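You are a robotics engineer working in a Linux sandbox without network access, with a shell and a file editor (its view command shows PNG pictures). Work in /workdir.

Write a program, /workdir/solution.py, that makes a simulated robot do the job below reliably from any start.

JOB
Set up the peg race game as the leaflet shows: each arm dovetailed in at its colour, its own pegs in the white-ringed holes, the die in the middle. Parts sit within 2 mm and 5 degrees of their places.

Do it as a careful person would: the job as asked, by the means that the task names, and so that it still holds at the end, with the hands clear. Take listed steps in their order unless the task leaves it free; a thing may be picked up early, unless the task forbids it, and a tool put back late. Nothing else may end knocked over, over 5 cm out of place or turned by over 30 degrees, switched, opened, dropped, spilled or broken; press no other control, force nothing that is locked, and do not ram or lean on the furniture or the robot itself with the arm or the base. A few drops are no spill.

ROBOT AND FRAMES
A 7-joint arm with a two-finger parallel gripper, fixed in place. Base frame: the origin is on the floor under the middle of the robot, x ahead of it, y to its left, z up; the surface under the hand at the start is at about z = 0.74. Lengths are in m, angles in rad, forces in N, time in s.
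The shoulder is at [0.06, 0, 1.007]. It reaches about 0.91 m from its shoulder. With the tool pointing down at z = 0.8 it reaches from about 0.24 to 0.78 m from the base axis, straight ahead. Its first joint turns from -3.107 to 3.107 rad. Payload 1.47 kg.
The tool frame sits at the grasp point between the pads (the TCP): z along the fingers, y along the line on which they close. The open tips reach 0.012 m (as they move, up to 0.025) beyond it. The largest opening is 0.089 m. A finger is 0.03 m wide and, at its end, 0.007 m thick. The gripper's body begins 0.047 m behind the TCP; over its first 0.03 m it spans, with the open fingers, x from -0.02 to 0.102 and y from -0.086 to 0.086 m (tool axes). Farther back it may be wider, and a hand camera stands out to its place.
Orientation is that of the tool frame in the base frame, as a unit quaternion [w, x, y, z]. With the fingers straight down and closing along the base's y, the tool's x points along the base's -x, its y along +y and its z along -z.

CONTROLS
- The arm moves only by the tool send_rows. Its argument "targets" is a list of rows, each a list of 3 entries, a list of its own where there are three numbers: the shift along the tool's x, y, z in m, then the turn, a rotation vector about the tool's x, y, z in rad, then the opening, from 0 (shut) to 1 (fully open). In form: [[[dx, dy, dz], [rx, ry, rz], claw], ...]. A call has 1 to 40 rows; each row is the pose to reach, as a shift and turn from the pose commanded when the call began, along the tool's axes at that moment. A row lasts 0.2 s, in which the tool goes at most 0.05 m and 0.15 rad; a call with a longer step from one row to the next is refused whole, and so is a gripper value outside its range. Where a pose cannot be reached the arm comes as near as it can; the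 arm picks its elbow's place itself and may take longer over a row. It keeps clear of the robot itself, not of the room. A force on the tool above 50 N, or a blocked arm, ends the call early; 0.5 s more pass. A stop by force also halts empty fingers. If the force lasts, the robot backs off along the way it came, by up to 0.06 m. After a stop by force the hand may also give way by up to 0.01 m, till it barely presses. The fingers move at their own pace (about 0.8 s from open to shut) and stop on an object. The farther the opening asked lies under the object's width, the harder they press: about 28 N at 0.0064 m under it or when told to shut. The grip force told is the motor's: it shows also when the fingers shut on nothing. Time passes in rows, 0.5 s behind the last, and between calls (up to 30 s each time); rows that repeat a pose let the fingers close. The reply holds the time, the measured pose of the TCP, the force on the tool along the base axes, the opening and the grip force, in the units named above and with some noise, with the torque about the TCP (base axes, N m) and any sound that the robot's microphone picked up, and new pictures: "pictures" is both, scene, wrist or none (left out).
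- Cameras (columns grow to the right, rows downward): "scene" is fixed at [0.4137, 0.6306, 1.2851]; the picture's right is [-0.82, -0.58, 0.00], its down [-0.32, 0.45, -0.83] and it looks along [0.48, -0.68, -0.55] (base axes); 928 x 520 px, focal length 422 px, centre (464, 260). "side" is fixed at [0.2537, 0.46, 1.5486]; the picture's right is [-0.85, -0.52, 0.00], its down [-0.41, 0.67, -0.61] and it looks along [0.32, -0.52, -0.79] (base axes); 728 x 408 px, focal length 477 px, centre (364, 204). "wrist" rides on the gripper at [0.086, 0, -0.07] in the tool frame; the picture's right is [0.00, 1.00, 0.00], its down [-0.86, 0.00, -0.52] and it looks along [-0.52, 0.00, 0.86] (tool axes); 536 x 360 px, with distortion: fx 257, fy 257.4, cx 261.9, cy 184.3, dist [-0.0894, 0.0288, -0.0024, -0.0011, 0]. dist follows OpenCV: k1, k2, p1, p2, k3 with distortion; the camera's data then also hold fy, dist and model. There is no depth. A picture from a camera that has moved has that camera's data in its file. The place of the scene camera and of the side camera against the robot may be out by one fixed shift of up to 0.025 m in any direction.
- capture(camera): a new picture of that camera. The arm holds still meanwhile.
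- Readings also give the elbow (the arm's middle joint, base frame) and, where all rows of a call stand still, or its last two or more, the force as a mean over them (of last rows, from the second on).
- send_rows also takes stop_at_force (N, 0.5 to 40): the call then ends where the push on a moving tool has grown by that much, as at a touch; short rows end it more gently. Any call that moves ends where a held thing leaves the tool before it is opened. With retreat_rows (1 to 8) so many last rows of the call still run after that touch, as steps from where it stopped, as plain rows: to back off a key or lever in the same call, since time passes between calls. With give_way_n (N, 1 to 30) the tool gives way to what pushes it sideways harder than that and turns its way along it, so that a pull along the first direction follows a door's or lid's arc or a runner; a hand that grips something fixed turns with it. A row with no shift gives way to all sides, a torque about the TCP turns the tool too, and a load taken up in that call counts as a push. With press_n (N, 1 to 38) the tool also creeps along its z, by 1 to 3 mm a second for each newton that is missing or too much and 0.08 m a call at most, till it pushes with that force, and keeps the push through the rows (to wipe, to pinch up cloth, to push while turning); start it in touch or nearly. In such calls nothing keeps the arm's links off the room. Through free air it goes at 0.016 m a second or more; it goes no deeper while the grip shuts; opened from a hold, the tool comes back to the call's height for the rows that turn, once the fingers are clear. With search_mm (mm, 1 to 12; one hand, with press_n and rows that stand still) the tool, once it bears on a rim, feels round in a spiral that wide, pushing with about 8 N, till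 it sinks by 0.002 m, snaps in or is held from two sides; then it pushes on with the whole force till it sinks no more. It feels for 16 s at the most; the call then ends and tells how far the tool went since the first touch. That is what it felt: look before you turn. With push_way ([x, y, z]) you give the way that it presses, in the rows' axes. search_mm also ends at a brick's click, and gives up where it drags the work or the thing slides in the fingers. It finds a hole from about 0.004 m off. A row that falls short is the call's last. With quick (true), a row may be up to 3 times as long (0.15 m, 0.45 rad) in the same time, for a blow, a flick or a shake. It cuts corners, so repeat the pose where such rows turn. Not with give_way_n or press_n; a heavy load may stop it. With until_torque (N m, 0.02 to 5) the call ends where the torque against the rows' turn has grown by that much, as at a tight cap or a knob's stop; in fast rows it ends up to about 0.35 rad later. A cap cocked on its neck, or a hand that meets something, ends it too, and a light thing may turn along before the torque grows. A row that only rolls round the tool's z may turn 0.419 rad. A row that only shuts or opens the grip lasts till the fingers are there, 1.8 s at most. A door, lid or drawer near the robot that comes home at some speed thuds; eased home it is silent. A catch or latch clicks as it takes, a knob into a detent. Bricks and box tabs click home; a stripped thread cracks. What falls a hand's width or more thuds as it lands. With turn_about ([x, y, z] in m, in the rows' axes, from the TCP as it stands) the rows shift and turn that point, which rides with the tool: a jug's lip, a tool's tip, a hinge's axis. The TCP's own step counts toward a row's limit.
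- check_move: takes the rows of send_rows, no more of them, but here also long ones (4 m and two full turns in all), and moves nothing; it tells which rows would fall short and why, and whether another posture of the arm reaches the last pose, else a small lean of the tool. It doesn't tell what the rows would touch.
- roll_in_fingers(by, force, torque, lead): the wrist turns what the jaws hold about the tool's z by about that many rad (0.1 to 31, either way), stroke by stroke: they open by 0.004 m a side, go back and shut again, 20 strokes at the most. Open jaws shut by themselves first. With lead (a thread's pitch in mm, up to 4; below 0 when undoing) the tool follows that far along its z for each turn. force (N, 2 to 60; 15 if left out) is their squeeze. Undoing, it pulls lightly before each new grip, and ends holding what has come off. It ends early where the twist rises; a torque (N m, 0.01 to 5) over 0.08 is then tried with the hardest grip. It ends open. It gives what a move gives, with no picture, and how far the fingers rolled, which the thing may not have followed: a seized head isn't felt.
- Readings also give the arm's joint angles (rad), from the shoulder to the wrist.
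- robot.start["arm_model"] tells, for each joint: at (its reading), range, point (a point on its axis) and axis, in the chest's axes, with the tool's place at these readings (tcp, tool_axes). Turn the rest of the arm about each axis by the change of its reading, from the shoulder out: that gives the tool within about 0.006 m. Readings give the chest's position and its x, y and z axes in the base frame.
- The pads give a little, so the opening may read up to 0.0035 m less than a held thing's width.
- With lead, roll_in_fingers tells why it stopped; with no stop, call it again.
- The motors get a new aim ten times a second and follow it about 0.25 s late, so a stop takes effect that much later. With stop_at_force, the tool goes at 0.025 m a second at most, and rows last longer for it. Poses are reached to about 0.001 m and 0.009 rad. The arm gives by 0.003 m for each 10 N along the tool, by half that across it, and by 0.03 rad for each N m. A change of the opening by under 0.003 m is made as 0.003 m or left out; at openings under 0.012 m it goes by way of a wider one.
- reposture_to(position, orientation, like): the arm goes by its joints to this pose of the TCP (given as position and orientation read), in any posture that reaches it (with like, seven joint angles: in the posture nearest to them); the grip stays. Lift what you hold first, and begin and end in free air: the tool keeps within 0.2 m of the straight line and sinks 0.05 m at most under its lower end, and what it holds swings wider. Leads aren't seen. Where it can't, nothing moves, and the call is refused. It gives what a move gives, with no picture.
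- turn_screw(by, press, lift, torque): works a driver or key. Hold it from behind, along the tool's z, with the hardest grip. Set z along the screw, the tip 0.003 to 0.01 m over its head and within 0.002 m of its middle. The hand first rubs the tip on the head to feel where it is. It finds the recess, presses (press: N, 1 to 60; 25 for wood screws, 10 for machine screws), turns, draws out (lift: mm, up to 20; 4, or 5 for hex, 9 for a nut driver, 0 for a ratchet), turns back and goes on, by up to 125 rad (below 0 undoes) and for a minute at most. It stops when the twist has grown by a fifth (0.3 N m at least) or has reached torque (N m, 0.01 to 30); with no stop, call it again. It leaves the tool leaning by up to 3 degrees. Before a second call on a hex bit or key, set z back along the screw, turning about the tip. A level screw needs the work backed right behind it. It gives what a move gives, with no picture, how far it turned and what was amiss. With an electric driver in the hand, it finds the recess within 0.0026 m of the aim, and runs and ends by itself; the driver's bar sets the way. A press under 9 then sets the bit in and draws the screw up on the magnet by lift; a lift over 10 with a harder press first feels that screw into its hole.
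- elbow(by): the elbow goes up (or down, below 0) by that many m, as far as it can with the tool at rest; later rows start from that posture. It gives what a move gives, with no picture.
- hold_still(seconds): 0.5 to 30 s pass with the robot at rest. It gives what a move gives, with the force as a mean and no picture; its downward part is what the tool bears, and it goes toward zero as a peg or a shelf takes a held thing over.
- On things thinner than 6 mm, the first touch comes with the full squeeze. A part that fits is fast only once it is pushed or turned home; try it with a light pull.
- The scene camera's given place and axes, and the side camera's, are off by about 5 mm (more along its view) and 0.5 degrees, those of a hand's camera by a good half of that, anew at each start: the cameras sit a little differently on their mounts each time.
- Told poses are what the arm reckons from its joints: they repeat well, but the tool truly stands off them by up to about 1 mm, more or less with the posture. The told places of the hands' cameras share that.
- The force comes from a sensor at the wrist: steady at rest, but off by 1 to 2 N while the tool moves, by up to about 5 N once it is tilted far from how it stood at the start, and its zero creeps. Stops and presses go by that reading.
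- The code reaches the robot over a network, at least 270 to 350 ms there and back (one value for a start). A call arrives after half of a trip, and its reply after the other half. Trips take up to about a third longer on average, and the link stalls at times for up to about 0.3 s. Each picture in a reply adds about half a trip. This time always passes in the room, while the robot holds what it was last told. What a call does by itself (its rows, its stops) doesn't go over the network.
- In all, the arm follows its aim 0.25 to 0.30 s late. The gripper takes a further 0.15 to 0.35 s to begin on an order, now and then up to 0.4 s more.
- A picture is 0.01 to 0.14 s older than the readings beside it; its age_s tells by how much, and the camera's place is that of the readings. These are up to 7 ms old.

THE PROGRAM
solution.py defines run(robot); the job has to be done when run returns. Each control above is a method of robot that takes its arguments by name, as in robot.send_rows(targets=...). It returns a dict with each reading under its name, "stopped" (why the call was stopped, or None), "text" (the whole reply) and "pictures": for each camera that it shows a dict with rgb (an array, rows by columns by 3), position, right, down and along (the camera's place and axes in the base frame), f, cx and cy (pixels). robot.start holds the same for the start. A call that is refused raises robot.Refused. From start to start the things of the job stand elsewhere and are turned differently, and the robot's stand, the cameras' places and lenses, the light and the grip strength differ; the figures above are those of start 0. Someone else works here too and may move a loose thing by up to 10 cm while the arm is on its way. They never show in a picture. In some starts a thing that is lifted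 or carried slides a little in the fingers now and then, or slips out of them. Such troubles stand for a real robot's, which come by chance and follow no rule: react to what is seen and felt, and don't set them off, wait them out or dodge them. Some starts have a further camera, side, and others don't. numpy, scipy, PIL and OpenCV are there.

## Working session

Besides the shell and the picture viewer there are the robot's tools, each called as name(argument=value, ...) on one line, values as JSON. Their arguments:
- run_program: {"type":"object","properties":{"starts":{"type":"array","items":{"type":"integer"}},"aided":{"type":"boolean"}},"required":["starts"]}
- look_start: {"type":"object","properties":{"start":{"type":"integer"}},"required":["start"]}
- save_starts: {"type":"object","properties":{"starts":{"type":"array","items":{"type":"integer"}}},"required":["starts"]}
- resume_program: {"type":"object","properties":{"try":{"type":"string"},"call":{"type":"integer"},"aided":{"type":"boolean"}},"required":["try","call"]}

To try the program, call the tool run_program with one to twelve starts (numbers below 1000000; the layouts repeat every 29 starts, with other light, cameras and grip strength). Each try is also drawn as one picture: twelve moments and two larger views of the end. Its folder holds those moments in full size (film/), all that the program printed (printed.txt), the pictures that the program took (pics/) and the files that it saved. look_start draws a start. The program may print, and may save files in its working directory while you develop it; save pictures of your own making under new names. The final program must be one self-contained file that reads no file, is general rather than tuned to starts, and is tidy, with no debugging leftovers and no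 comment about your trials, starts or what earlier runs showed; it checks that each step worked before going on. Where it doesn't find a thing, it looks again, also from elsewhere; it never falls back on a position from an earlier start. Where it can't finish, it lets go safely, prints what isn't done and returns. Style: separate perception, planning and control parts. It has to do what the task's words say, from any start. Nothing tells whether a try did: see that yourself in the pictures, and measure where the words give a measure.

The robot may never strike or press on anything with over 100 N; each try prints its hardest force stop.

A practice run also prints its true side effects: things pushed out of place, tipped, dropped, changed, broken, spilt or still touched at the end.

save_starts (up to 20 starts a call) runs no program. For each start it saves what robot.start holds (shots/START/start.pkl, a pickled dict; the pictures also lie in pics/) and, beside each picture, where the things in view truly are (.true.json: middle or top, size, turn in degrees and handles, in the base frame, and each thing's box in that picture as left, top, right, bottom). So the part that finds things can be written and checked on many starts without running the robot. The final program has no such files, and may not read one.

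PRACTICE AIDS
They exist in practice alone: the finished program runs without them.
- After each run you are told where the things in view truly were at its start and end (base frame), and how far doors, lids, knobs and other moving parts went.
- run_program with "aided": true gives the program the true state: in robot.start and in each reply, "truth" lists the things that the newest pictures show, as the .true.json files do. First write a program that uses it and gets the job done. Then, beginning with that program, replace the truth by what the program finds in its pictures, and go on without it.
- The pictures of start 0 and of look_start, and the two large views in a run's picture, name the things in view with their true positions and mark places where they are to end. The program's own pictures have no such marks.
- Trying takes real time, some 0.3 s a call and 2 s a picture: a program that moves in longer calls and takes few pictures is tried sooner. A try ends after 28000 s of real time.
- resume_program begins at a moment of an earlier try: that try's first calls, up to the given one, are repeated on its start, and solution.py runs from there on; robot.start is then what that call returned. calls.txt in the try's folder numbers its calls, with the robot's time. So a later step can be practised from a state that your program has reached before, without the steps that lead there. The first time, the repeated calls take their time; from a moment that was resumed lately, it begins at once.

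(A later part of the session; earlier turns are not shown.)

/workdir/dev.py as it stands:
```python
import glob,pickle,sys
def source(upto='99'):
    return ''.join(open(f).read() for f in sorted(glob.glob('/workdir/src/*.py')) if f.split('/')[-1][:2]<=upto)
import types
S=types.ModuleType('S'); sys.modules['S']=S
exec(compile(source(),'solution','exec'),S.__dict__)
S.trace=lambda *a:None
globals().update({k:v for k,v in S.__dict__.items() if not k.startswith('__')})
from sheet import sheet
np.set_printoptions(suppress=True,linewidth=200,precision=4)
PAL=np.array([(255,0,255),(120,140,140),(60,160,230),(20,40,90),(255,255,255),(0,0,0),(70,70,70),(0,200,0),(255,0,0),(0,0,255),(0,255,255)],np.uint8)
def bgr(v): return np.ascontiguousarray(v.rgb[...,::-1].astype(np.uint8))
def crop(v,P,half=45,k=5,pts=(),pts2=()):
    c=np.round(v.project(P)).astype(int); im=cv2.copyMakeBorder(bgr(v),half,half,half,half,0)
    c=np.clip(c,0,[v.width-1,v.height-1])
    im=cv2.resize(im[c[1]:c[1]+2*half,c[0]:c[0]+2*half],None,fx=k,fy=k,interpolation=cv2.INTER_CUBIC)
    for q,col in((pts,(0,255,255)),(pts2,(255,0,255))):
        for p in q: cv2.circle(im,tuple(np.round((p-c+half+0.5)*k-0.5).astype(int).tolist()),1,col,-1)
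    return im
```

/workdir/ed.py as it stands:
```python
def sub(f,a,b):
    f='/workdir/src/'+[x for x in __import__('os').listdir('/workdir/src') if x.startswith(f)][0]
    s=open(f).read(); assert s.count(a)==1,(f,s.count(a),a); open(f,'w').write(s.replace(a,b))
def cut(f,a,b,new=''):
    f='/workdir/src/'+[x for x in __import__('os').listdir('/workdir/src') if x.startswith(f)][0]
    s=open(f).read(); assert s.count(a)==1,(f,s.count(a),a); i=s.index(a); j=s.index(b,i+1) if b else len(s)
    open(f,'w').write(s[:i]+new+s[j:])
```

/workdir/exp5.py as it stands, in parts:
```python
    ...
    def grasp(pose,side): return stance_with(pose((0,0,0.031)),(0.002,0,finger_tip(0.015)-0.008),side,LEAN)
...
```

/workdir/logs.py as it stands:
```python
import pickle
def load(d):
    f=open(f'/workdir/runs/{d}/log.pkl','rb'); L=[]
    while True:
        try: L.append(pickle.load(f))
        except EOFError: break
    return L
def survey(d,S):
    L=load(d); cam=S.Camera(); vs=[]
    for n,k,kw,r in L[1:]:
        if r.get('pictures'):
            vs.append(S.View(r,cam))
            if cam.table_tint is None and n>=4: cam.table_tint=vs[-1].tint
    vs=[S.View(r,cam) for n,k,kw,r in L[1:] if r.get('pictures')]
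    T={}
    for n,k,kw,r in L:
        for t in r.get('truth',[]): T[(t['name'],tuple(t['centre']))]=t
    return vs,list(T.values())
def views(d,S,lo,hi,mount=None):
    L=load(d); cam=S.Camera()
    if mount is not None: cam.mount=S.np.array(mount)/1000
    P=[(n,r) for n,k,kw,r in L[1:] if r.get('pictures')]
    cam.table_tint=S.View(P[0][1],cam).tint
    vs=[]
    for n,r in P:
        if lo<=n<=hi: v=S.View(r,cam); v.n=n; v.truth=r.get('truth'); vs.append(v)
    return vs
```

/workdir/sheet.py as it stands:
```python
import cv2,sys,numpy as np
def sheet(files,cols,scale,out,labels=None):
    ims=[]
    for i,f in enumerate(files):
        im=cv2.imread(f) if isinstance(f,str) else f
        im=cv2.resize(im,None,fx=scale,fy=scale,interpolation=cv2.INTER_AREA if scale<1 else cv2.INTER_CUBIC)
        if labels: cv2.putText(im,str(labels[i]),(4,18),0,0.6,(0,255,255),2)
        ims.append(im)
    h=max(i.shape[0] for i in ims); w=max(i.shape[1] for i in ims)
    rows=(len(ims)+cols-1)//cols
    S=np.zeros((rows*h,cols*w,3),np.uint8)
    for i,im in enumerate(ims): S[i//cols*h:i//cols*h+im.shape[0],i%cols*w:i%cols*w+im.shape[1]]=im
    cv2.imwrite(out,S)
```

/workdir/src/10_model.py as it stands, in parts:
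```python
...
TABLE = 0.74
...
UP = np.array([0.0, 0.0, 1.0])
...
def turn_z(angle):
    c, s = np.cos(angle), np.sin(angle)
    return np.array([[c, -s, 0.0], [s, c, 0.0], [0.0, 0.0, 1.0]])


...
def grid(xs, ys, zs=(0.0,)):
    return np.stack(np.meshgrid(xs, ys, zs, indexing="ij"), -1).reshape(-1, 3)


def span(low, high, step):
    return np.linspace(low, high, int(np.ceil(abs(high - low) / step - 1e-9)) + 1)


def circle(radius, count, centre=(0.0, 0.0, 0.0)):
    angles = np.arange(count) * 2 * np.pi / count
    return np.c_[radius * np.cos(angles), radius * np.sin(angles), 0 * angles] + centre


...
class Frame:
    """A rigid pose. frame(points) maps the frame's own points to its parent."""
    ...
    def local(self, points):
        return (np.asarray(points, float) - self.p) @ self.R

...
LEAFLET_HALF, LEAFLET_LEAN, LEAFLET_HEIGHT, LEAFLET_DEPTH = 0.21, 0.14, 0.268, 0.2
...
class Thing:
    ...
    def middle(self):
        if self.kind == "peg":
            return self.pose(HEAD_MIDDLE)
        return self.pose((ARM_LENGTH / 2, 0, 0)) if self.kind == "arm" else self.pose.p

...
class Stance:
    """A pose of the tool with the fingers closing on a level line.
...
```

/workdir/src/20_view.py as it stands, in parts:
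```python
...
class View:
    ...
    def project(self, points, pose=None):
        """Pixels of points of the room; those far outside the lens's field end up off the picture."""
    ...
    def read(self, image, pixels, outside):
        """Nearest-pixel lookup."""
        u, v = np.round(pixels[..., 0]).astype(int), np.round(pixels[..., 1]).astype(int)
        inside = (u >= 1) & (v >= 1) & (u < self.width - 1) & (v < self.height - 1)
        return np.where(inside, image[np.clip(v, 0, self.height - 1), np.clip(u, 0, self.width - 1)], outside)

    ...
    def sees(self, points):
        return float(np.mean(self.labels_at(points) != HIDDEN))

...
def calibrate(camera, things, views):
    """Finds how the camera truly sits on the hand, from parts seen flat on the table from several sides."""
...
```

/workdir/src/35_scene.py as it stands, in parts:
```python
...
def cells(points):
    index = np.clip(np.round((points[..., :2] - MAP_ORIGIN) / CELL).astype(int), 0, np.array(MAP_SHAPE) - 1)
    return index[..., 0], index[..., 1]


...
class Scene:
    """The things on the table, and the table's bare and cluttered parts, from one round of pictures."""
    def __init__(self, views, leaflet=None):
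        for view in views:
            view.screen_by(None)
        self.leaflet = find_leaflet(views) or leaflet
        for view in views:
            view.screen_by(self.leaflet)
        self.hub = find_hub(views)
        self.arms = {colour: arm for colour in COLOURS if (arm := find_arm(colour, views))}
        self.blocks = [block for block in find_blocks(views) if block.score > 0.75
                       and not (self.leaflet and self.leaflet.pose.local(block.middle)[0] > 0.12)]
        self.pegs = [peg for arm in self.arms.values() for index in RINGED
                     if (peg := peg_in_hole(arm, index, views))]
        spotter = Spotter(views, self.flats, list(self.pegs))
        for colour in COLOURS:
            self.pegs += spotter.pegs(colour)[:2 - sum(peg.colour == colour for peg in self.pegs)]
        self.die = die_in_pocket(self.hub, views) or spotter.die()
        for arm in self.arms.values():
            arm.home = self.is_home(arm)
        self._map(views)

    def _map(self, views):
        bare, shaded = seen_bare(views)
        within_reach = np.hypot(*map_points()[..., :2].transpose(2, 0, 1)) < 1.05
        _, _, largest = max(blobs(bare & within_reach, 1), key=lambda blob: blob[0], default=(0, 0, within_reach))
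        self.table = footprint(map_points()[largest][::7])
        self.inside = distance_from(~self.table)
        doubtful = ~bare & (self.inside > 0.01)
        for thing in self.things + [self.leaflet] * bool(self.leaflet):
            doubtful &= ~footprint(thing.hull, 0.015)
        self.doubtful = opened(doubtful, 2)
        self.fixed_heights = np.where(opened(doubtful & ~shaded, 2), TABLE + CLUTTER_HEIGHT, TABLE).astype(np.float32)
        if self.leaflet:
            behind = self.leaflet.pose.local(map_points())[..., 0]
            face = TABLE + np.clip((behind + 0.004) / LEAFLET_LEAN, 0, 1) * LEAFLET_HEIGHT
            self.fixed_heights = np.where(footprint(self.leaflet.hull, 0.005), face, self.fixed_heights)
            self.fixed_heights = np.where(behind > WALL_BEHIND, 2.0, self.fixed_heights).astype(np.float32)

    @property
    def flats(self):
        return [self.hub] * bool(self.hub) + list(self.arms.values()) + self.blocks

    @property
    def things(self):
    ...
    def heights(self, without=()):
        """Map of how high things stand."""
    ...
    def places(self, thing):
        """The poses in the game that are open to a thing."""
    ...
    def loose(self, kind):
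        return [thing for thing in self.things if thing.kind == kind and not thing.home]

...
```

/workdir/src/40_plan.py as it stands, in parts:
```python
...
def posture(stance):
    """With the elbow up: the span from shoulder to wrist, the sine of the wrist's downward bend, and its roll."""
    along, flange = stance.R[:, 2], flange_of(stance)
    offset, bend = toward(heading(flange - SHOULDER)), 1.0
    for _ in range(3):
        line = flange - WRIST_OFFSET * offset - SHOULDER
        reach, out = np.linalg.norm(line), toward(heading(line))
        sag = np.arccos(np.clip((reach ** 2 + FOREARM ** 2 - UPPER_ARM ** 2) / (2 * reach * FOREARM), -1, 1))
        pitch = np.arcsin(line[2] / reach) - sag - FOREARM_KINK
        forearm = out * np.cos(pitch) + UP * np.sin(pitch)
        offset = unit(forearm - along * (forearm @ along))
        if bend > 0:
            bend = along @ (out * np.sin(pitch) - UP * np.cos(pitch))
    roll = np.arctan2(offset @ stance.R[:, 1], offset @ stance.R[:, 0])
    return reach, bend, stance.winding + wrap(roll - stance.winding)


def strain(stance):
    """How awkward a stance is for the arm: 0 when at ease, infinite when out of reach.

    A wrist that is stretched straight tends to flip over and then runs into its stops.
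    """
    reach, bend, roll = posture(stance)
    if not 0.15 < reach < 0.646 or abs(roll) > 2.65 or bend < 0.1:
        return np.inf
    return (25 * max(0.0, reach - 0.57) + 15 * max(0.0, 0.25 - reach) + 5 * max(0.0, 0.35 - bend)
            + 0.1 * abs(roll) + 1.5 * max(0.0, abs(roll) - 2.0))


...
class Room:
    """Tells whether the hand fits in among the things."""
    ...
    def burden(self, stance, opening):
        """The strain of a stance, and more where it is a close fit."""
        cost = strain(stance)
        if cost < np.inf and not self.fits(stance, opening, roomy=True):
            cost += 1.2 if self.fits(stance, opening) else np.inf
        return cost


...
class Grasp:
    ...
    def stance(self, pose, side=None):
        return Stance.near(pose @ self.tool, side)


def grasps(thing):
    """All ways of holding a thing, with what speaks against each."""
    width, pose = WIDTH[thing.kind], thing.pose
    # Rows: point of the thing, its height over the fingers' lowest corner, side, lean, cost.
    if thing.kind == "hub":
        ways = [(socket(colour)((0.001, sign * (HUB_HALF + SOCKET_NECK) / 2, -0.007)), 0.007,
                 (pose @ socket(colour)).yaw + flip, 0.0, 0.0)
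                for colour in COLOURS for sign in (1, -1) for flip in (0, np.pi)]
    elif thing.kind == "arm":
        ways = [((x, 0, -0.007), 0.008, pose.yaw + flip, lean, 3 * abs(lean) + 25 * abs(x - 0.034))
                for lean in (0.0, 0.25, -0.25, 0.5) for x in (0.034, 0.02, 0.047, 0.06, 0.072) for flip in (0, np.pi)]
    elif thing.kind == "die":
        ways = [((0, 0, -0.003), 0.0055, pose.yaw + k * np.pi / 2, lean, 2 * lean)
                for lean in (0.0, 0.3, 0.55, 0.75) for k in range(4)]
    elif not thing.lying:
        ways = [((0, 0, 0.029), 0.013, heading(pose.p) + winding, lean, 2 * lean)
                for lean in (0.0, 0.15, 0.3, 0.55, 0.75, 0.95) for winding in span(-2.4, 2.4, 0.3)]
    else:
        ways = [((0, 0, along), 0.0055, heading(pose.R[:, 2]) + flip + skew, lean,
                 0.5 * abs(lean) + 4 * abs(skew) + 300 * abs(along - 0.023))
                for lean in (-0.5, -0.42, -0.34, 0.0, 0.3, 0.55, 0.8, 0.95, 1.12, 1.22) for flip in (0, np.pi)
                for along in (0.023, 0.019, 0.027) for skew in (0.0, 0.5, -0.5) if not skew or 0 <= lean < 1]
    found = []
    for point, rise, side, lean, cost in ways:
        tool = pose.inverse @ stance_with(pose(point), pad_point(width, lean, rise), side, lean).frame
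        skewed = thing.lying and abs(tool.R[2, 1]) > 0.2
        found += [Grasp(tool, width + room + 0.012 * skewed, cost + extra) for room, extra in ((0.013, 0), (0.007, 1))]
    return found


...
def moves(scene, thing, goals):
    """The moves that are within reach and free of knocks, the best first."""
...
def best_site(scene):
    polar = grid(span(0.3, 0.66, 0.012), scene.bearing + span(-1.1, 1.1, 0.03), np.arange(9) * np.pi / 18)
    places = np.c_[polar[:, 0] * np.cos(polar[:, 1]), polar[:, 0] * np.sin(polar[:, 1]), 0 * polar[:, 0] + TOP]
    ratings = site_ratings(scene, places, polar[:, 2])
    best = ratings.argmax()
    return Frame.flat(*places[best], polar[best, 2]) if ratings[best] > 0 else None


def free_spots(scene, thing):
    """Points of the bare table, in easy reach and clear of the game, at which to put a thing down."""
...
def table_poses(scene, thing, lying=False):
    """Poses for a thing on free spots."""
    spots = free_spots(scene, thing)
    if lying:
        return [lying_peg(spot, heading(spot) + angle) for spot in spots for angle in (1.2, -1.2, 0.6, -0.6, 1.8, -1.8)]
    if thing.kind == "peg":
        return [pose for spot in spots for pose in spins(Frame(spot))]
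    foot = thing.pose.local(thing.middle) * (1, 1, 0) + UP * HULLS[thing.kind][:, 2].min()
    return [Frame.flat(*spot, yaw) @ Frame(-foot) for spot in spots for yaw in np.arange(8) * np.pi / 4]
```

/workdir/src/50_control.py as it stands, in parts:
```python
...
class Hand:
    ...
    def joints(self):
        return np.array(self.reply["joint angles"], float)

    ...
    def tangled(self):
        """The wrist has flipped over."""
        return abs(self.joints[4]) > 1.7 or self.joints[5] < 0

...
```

```bash
cd /workdir && python3 - <<'E'
from ed import *
sub('50','''        """The wrist has flipped over."""
        return abs(self.joints[4]) > 1.7 or self.joints[5] < 0''','''        """The upper arm has twisted round, or the wrist has flipped over."""
        return abs(self.joints[2]) > 1.3 or abs(self.joints[4]) > 1.7 or self.joints[5] < 0''')
E
grep -h mount runs/013_*/log.txt; cat > t_plan.py <<'E'
from dev import *
from logs import *
import time,sys
def scene_of(d,lo=0,hi=None):
    log=open(f'runs/{d}/log.txt').read().split('\n') if d>'012' else []
    if hi is None: hi=next((int(l.split()[0]) for l in log if ' scene ' in l),999)
    vs=views(d,S,lo,hi); sc=Scene(vs); calibrate(vs[0].camera,[sc.hub]+list(sc.arms.values()),vs); return Scene(vs),vs
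if __name__=='__main__':
  for d in sys.argv[1:]:
    sc,vs=scene_of(d)
    site=best_site(sc); print(d,site.p,sc.leaflet.pose.p,sc.leaflet.pose.yaw)
    def plan(t,goals,fitted):
        t0=time.time(); o=moves(sc,t,goals)
        if not o: print('  ',t.name,'NONE',t.lying,'%.1fs'%(time.time()-t0)); return None
        m=o[0]; a,b=m.grasp.stance(t.pose),m.grasp.stance(m.goal)
        if t.lying or a.lean>0.4 or b.lean>0.4: print('  ',t.name,'_'*t.lying,'r %.2f n=%d take w %.1f l %.2f put w %.1f l %.2f r %.2f open %.3f %.1fs'%(np.hypot(*t.middle[:2]),len(o),a.winding,a.lean,b.winding,b.lean,np.hypot(*b.p[:2]),m.grasp.opening,time.time()-t0))
        t.pose=m.goal; t.home=fitted; return m
    plan(sc.hub,[site@Frame(R=turn_z(k*np.pi/2)) for k in range(4)],False)
    for k in('arm','peg','die'):
        for t in sorted(sc.loose(k),key=lambda t:(t.lying,np.hypot(*t.middle[:2]))):
            if t.lying and not plan(t,table_poses(sc,t),False):
                plan(t,table_poses(sc,t,True),False); plan(t,table_poses(sc,t),False)
            plan(t,sum(map(spins,sc.places(t)),[]) if k=='peg' else sc.places(t),True)
E
python3 t_plan.py 013_start34 013_start37 013_start31 011_start34 011_start41 011_start48
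```

```text
26 mount [-1.01 -0.33  3.13 -6.12 -1.4   0.13] 2
23 mount [-0.94  2.9  -4.74 -6.33 -4.84  1.18] 3
31 mount [-1.41 -0.94 -1.71 -0.99  8.06  5.  ] 3
29 mount [-2.62 -1.49 -0.78 -1.42 -0.2  -0.91] 3
013_start34 [ 0.3934 -0.2058  0.758 ] [ 0.652  -0.4149  0.74  ] -0.7558255514436477
   green peg  r 0.89 n=20 take w 0.0 l 0.55 put w 1.8 l 0.55 r 0.37 open 0.028 0.1s
   yellow peg NONE True 0.1s
   yellow peg NONE True 0.1s
   yellow peg NONE True 0.1s
   yellow peg NONE True 0.0s
013_start37 [ 0.3696 -0.0422  0.758 ] [ 0.7323 -0.0215  0.74  ] -0.0688196009351399
   green peg NONE True 0.1s
   green peg _ r 0.77 n=40 take w -2.1 l -0.42 put w 1.3 l -0.42 r 0.50 open 0.028 0.1s
   green peg _ r 0.50 n=10 take w -1.8 l -0.50 put w 2.0 l 1.12 r 0.51 open 0.028 0.2s
013_start31 [ 0.452  -0.0602  0.758 ] [ 0.7925 -0.1299  0.74  ] -0.0017762053270685004
   red peg  r 0.87 n=4 take w -0.9 l 0.95 put w 1.9 l 0.95 r 0.56 open 0.028 0.0s
   green peg  r 0.89 n=12 take w 0.0 l 0.55 put w -1.9 l 0.55 r 0.37 open 0.028 0.1s
011_start34 [ 0.3937 -0.2054  0.758 ] [ 0.6599 -0.4116  0.74  ] -0.772289765158837
   green peg  r 0.89 n=20 take w 0.0 l 0.55 put w 1.8 l 0.55 r 0.37 open 0.028 0.1s
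   yellow peg NONE True 0.0s
   yellow peg NONE True 0.0s
   yellow peg NONE True 0.0s
   yellow peg NONE True 0.0s
011_start41 [0.3422 0.3192 0.758 ] [ 0.7734 -0.0605  0.74  ] 0.0122991880633391
   red peg NONE True 0.1s
   red peg _ r 0.77 n=40 take w 0.3 l 0.30 put w -1.2 l 0.30 r 0.50 open 0.028 0.1s
   red peg NONE True 0.2s
   red peg NONE True 0.1s
   die  r 0.83 n=8 take w -0.1 l 0.55 put w -1.5 l 0.55 r 0.47 open 0.032 0.0s
011_start48 [ 0.2943 -0.3483  0.758 ] [ 0.7013 -0.5346  0.74  ] -0.8073381001246345
   blue peg  r 0.86 n=38 take w 0.0 l 0.55 put w 1.3 l 0.55 r 0.54 open 0.028 0.1s
   yellow peg NONE True 0.0s
   yellow peg _ r 0.88 n=20 take w 0.2 l 0.80 put w 1.2 l 0.80 r 0.51 open 0.028 0.1s
   yellow peg _ r 0.51 n=32 take w -2.0 l 1.12 put w 0.2 l -0.50 r 0.53 open 0.028 0.4s
```

```bash
cd /workdir && cat > t_dbg.py <<'E'
from t_plan import *
def draw(sc,extra=()):
    h=sc.heights(); im=np.clip((h-TABLE)/0.06*200,0,255).astype(np.uint8); im=cv2.cvtColor(im,cv2.COLOR_GRAY2BGR)
    im[~sc.table]=(60,0,0); im[sc.doubtful]=(0,0,200)
    for p in extra: c=cells(p); cv2.circle(im,(int(c[1]),int(c[0])),3,(0,255,0),1)
    return im[::-1,::-1][:400,60:780].copy()
ims=[]
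sc,vs=scene_of('011_start41')
site=best_site(sc); sc.hub.pose=site
for k in('arm','peg'):
    for t in sc.loose(k):
        if not t.lying: t.pose=sc.places(t)[0]; t.home=True
t=[p for p in sc.pegs if p.lying][0]
ims.append(draw(sc,free_spots(sc,t)))
room=Room(sc,[t])
for g in table_poses(sc,t,True):
    t.pose=g
    print(g.p,[ (round(s.winding,1),round(s.lean,2),round(float(room.burden(s,x.opening)),1)) for x in grasps(t) if x.cost<0.7 and not -0.3<(s:=x.stance(g)).lean<1], len(moves(sc,t,table_poses(sc,t))))
sc,vs=scene_of('013_start34'); t=[p for p in sc.pegs if p.lying][0]
ims.append(draw(sc)); cv2.imwrite('v/a.png',np.hstack(ims))
print('in leaflet frame',sc.leaflet.pose.local(t.pose([[0,0,0],[0,0,0.038]])))
for o in sc.things:
    if np.linalg.norm(o.middle-t.middle)<0.15: print(o.name,sc.leaflet.pose.local(o.middle),o.pose.yaw-sc.leaflet.pose.yaw)
v=min(vs,key=lambda v:np.linalg.norm(v.pose.p-t.middle)+10*(v.sees(t.hull)<1))
cv2.imwrite('v/b.png',np.hstack([crop(v,t.middle,60,5,v.project(sc.leaflet.pose(grid((0,),span(-.21,.21,.01))))) for v in sorted(vs,key=lambda v:np.linalg.norm(v.pose.p-t.middle)+10*(v.sees(t.hull)<1))[:2]]))
E
python3 t_dbg.py | cut -c1-220
```

```text
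[ 0.4642 -0.1606  0.7487] [(1.2, -0.5, 0.1), (-1.9, -0.5, 0.1), (1.2, -0.42, 0.1), (-1.9, -0.42, 0.1), (1.2, -0.34, 0.1), (-1.9, -0.34, 0.1), (1.2, 1.12, inf), (-2.0, 1.12, inf), (1.2, 1.22, inf), (-2.0, 1.22, inf)] 0
[ 0.4777 -0.1141  0.7487] [(-1.2, -0.5, 0.1), (1.9, -0.5, 0.4), (-1.2, -0.42, 0.1), (1.9, -0.42, 0.3), (-1.2, -0.34, 0.1), (1.9, -0.34, 0.1), (-1.2, 1.12, inf), (2.0, 1.12, inf), (-1.2, 1.22, inf), (2.0, 1.22, inf)] 0
[ 0.4553 -0.1481  0.7487] [(0.6, -0.5, 0.0), (-2.5, -0.5, inf), (0.6, -0.42, 0.0), (-2.5, -0.42, inf), (0.6, -0.34, 0.0), (-2.5, -0.34, 1.3), (0.6, 1.12, inf), (-2.6, 1.12, inf), (0.6, 1.22, inf), (-2.6, 1.22, inf)] 0
[ 0.4635 -0.1199  0.7487] [(-0.6, -0.5, 0.0), (2.5, -0.5, inf), (-0.6, -0.42, 0.0), (2.5, -0.42, inf), (-0.6, -0.34, 0.0), (2.5, -0.34, inf), (-0.6, 1.12, inf), (2.6, 1.12, inf), (-0.6, 1.22, inf), (2.6, 1.22, inf)] 0
[ 0.4786 -0.1659  0.7487] [(1.8, -0.5, 0.1), (-1.3, -0.5, 0.1), (1.8, -0.42, 0.1), (-1.3, -0.42, 0.1), (1.8, -0.34, 0.1), (-1.3, -0.34, 0.1), (1.8, 1.12, inf), (-1.4, 1.12, inf), (1.8, 1.22, inf), (-1.4, 1.22, inf)] 0
[ 0.4927 -0.1174  0.7487] [(-1.8, -0.5, 0.1), (1.3, -0.5, 0.1), (-1.8, -0.42, 0.1), (1.3, -0.42, 0.1), (-1.8, -0.34, 0.1), (1.3, -0.34, 0.1), (-1.8, 1.12, inf), (1.4, 1.12, inf), (-1.8, 1.22, inf), (1.4, 1.22, inf)] 0
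[ 0.4364 -0.2256  0.7487] [(1.2, -0.5, 0.1), (-1.9, -0.5, 0.1), (1.2, -0.42, 0.1), (-1.9, -0.42, 0.1), (1.2, -0.34, 0.1), (-1.9, -0.34, 0.1), (1.2, 1.12, inf), (-2.0, 1.12, inf), (1.2, 1.22, inf), (-2.0, 1.22, inf)] 0
[ 0.4565 -0.1816  0.7487] [(-1.2, -0.5, 0.1), (1.9, -0.5, 0.4), (-1.2, -0.42, 0.1), (1.9, -0.42, 0.3), (-1.2, -0.34, 0.1), (1.9, -0.34, 0.2), (-1.2, 1.12, inf), (2.0, 1.12, inf), (-1.2, 1.22, inf), (2.0, 1.22, inf)] 0
[ 0.4294 -0.2119  0.7487] [(0.6, -0.5, 0.0), (-2.5, -0.5, inf), (0.6, -0.42, 0.0), (-2.5, -0.42, inf), (0.6, -0.34, 0.0), (-2.5, -0.34, 1.2), (0.6, 1.12, inf), (-2.6, 1.12, inf), (0.6, 1.22, inf), (-2.6, 1.22, inf)] 0
[ 0.4416 -0.1853  0.7487] [(-0.6, -0.5, 0.0), (2.5, -0.5, inf), (-0.6, -0.42, 0.0), (2.5, -0.42, inf), (-0.6, -0.34, 0.0), (2.5, -0.34, inf), (-0.6, 1.12, inf), (2.6, 1.12, inf), (-0.6, 1.22, inf), (2.6, 1.22, inf)] 0
[ 0.4499 -0.233   0.7487] [(1.8, -0.5, 0.1), (-1.3, -0.5, 0.1), (1.8, -0.42, 0.1), (-1.3, -0.42, 0.1), (1.8, -0.34, 0.1), (-1.3, -0.34, 0.1), (1.8, 1.12, inf), (-1.4, 1.12, inf), (1.8, 1.22, inf), (-1.4, 1.22, inf)] 0
[ 0.4709 -0.1869  0.7487] [(-1.8, -0.5, 0.1), (1.3, -0.5, 0.1), (-1.8, -0.42, 0.1), (1.3, -0.42, 0.1), (-1.8, -0.34, 0.1), (1.3, -0.34, 0.1), (-1.8, 1.12, inf), (1.4, 1.12, inf), (-1.8, 1.22, inf), (1.4, 1.22, inf)] 0
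[ 0.4823 -0.0926  0.7487] [(1.2, -0.5, 0.1), (-1.9, -0.5, 0.2), (1.2, -0.42, 0.1), (-1.9, -0.42, 0.1), (1.2, -0.34, 0.1), (-1.9, -0.34, 0.1), (1.2, 1.12, inf), (-2.0, 1.12, inf), (1.2, 1.22, inf), (-2.0, 1.22, inf)] 0
[ 0.4891 -0.0447  0.7487] [(-1.2, -0.5, 0.1), (1.9, -0.5, 0.3), (-1.2, -0.42, 0.1), (1.9, -0.42, 0.2), (-1.2, -0.34, 0.1), (1.9, -0.34, 0.1), (-1.2, 1.12, inf), (2.0, 1.12, inf), (-1.2, 1.22, inf), (2.0, 1.22, inf)] 0
[ 0.4717 -0.0815  0.7487] [(0.6, -0.5, 0.0), (-2.5, -0.5, inf), (0.6, -0.42, 0.0), (-2.5, -0.42, inf), (0.6, -0.34, 0.0), (-2.5, -0.34, 1.3), (0.6, 1.12, inf), (-2.6, 1.12, inf), (0.6, 1.22, inf), (-2.6, 1.22, inf)] 0
[ 0.4758 -0.0525  0.7487] [(-0.6, -0.5, 0.0), (2.5, -0.5, inf), (-0.6, -0.42, 0.0), (2.5, -0.42, inf), (-0.6, -0.34, 0.0), (2.5, -0.34, 1.4), (-0.6, 1.12, inf), (2.6, 1.12, inf), (-0.6, 1.22, inf), (2.6, 1.22, inf)] 0
[ 0.4973 -0.0959  0.7487] [(1.8, -0.5, 0.1), (-1.3, -0.5, 0.1), (1.8, -0.42, 0.1), (-1.3, -0.42, 0.1), (1.8, -0.34, 0.1), (-1.3, -0.34, 0.1), (1.8, 1.12, inf), (-1.4, 1.12, inf), (1.8, 1.22, inf), (-1.4, 1.22, inf)] 0
[ 0.5044 -0.0458  0.7487] [(-1.8, -0.5, 0.1), (1.3, -0.5, 0.1), (-1.8, -0.42, 0.1), (1.3, -0.42, 0.1), (-1.8, -0.34, 0.1), (1.3, -0.34, 0.1), (-1.8, 1.12, inf), (1.4, 1.12, inf), (-1.8, 1.22, inf), (1.4, 1.22, inf)] 0
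in leaflet frame [[-0.0307  0.1449  0.0087]
 [ 0.0073  0.1445  0.0067]]
block [-0.0739  0.178   0.018 ] 1.5973235836551996
blue peg [-0.0495  0.025   0.026 ] 0.7558255514436477
yellow peg [-0.0047  0.1446  0.0073] 3.1300873662818596
```

View /workdir/v/a.png

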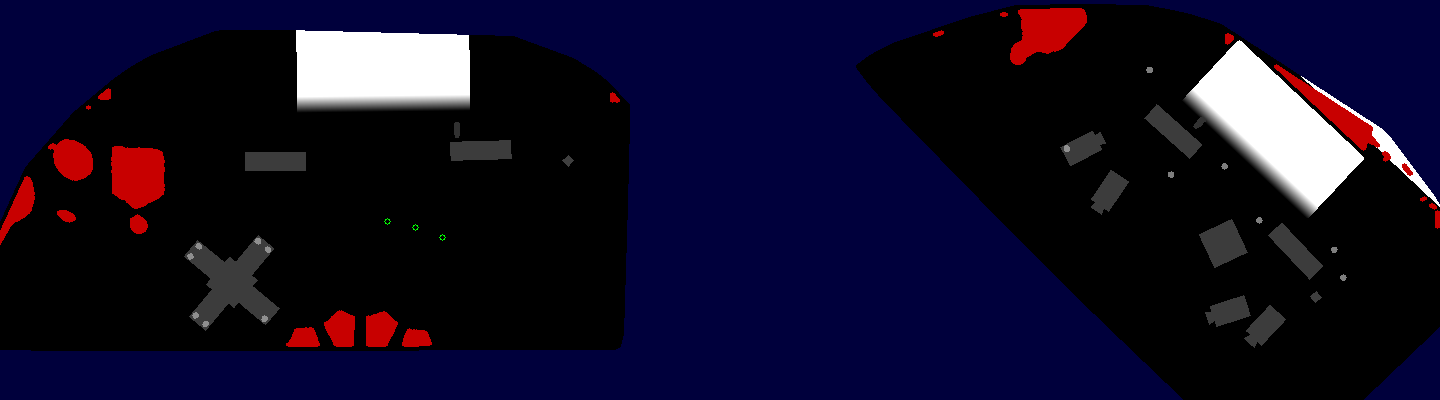

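View /workdir/v/b.png

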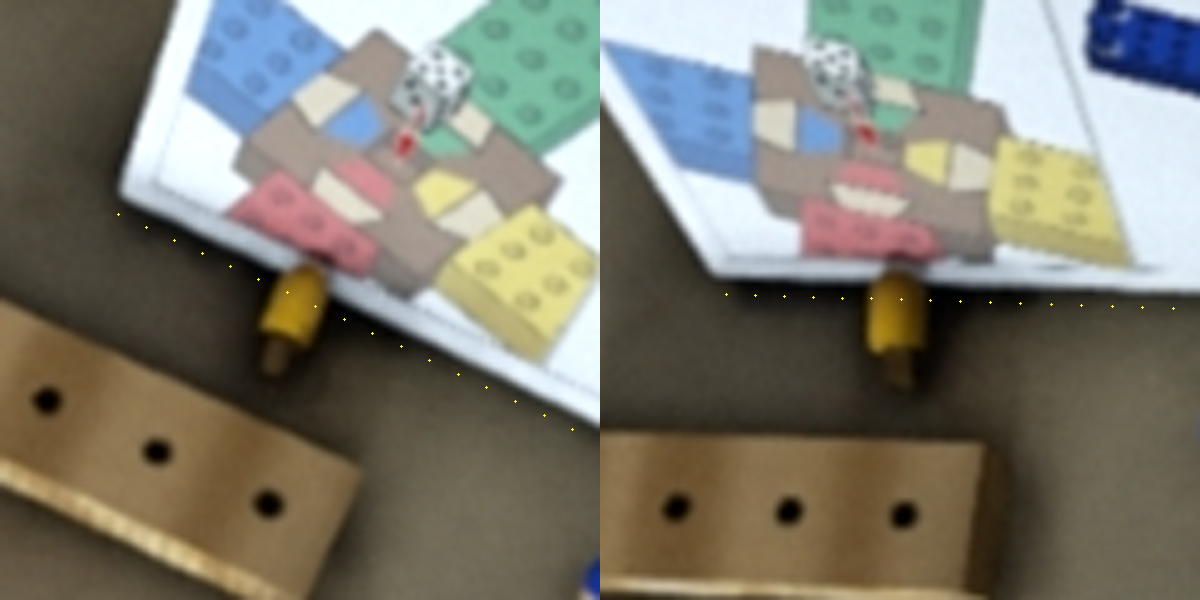

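```bash
cd /workdir && python3 - <<'E'
from ed import *
sub('40','''            bend = along @ (out * np.sin(pitch) - UP * np.cos(pitch))
''','''            bend = along @ (out * np.sin(pitch) - UP * np.cos(pitch)) + 0.45 * abs(along @ np.cross(UP, out))
''')
sub('40',"the sine of the wrist's downward bend, and its roll.","the wrist's bend down or aside, and its roll.")
sub('40','abs(roll) > 2.65','abs(roll) > 2.75')
sub('50','abs(self.joints[4]) > 1.7','abs(self.joints[4]) > 2.0')
sub('35','(behind + 0.004) / LEAFLET_LEAN','behind / LEAFLET_LEAN')
sub('35','''        self._map(views)

''','''        if self.leaflet:
            self._fit_leaflet()
        self._map(views)

    def _fit_leaflet(self):
        """The shade at its foot makes the leaflet look nearer than it is; a part that lies against it shows that."""
        points = self.leaflet.pose.local(np.vstack([np.zeros((1, 3))] + [thing.hull for thing in self.things]))
        depths = points[np.abs(points[:, 1]) < LEAFLET_HALF - 0.01] @ (1, 0, -LEAFLET_LEAN / LEAFLET_HEIGHT)
        self.leaflet.pose = self.leaflet.pose @ Frame((depths[depths < 0.015].max(initial=0.0), 0, 0))

''')
sub('40','for along in (0.023, 0.019, 0.027)','for along in (0.023, 0.019, 0.027, 0.016)')
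sub('40','(1.2, -1.2, 0.6, -0.6, 1.8, -1.8)','(1.3, -1.3, 0.9, -0.9, 1.8, -1.8)')
E
python3 - <<'E'
from dev import *
for lean in (1.12,1.25):
  for r in (0.4,0.5,0.6,0.68):
    print(lean,r,[ '%.1f'%strain(Stance(np.array([r,0,0.775]),w,lean)) for w in np.arange(0.4,2.3,0.2)])
E
python3 t_plan.py 013_start34 013_start37 013_start31 011_start34 011_start41 011_start48
```

```text
1.12 0.4 ['inf', 'inf', 'inf', 'inf', 'inf', 'inf', 'inf', 'inf', 'inf', 'inf']
1.12 0.5 ['inf', 'inf', 'inf', 'inf', 'inf', '1.3', '1.3', '1.3', '1.3', '1.4']
1.12 0.6 ['inf', 'inf', '2.4', '1.2', '1.1', '1.1', '1.0', '1.2', '2.1', 'inf']
1.12 0.68 ['inf', 'inf', '2.1', '1.0', '0.9', '0.8', '1.7', 'inf', 'inf', 'inf']
1.25 0.4 ['inf', 'inf', 'inf', 'inf', 'inf', 'inf', 'inf', 'inf', 'inf', 'inf']
1.25 0.5 ['inf', 'inf', 'inf', 'inf', 'inf', 'inf', '1.4', '1.3', '1.3', '1.6']
1.25 0.6 ['inf', 'inf', 'inf', '1.4', '1.2', '1.1', '1.1', '1.6', '2.5', 'inf']
1.25 0.68 ['inf', 'inf', '2.4', '1.1', '1.0', '1.1', '2.0', 'inf', 'inf', 'inf']
013_start34 [ 0.3934 -0.2058  0.758 ] [ 0.6552 -0.4179  0.74  ] -0.7558255514436477
   green peg  r 0.89 n=32 take w 0.0 l 0.55 put w 1.8 l 0.55 r 0.37 open 0.028 0.1s
   yellow peg NONE True 0.1s
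   yellow peg _ r 0.81 n=20 take w -0.4 l 0.55 put w 0.9 l 0.55 r 0.49 open 0.028 0.1s
   yellow peg _ r 0.50 n=32 take w -2.3 l 1.12 put w -0.2 l -0.50 r 0.52 open 0.028 0.7s
013_start37 [ 0.3696 -0.0422  0.758 ] [ 0.7323 -0.0215  0.74  ] -0.0688196009351399
   yellow peg  r 0.83 n=38 take w 0.3 l 0.55 put w 2.0 l 0.55 r 0.28 open 0.028 0.2s
   green peg NONE True 0.2s
   green peg _ r 0.77 n=40 take w -2.1 l -0.42 put w 1.3 l -0.42 r 0.50 open 0.028 0.2s
   green peg _ r 0.50 n=24 take w 1.4 l 1.12 put w 0.1 l -0.50 r 0.52 open 0.028 0.6s
013_start31 [ 0.452  -0.0602  0.758 ] [ 0.7925 -0.1299  0.74  ] -0.0017762053270685004
   red peg  r 0.87 n=8 take w -0.6 l 0.95 put w 2.2 l 0.95 r 0.56 open 0.028 0.1s
   green peg  r 0.89 n=20 take w 0.0 l 0.55 put w -1.9 l 0.55 r 0.37 open 0.028 0.1s
011_start34 [ 0.3937 -0.2054  0.758 ] [ 0.6599 -0.4116  0.74  ] -0.772289765158837
   green peg  r 0.89 n=32 take w 0.0 l 0.55 put w 1.8 l 0.55 r 0.37 open 0.028 0.2s
   yellow peg NONE True 0.1s
   yellow peg _ r 0.81 n=32 take w -0.4 l 0.55 put w 0.9 l 0.55 r 0.49 open 0.028 0.2s
   yellow peg _ r 0.50 n=32 take w -2.3 l 1.12 put w -0.2 l -0.50 r 0.52 open 0.028 0.8s
011_start41 [0.3422 0.3192 0.758 ] [ 0.7734 -0.0605  0.74  ] 0.0122991880633391
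   yellow peg  r 0.78 n=40 take w 0.3 l 0.55 put w 1.6 l 0.55 r 0.35 open 0.028 0.2s
   red peg NONE True 0.1s
   red peg _ r 0.77 n=40 take w 0.3 l 0.30 put w -0.9 l 0.30 r 0.50 open 0.028 0.2s
   red peg _ r 0.50 n=32 take w 2.3 l 1.12 put w -0.0 l -0.50 r 0.52 open 0.028 0.7s
   die  r 0.83 n=8 take w -0.1 l 0.55 put w -1.5 l 0.55 r 0.47 open 0.032 0.0s
011_start48 [ 0.2943 -0.3483  0.758 ] [ 0.7013 -0.5346  0.74  ] -0.8073381001246345
   blue peg  r 0.86 n=40 take w 0.0 l 0.55 put w -0.7 l 0.55 r 0.53 open 0.028 0.2s
   yellow peg NONE True 0.1s
   yellow peg _ r 0.88 n=40 take w 0.2 l 0.80 put w -1.3 l 0.80 r 0.51 open 0.028 0.2s
   yellow peg _ r 0.51 n=24 take w 1.9 l 1.12 put w 0.2 l -0.50 r 0.53 open 0.028 0.6s
```

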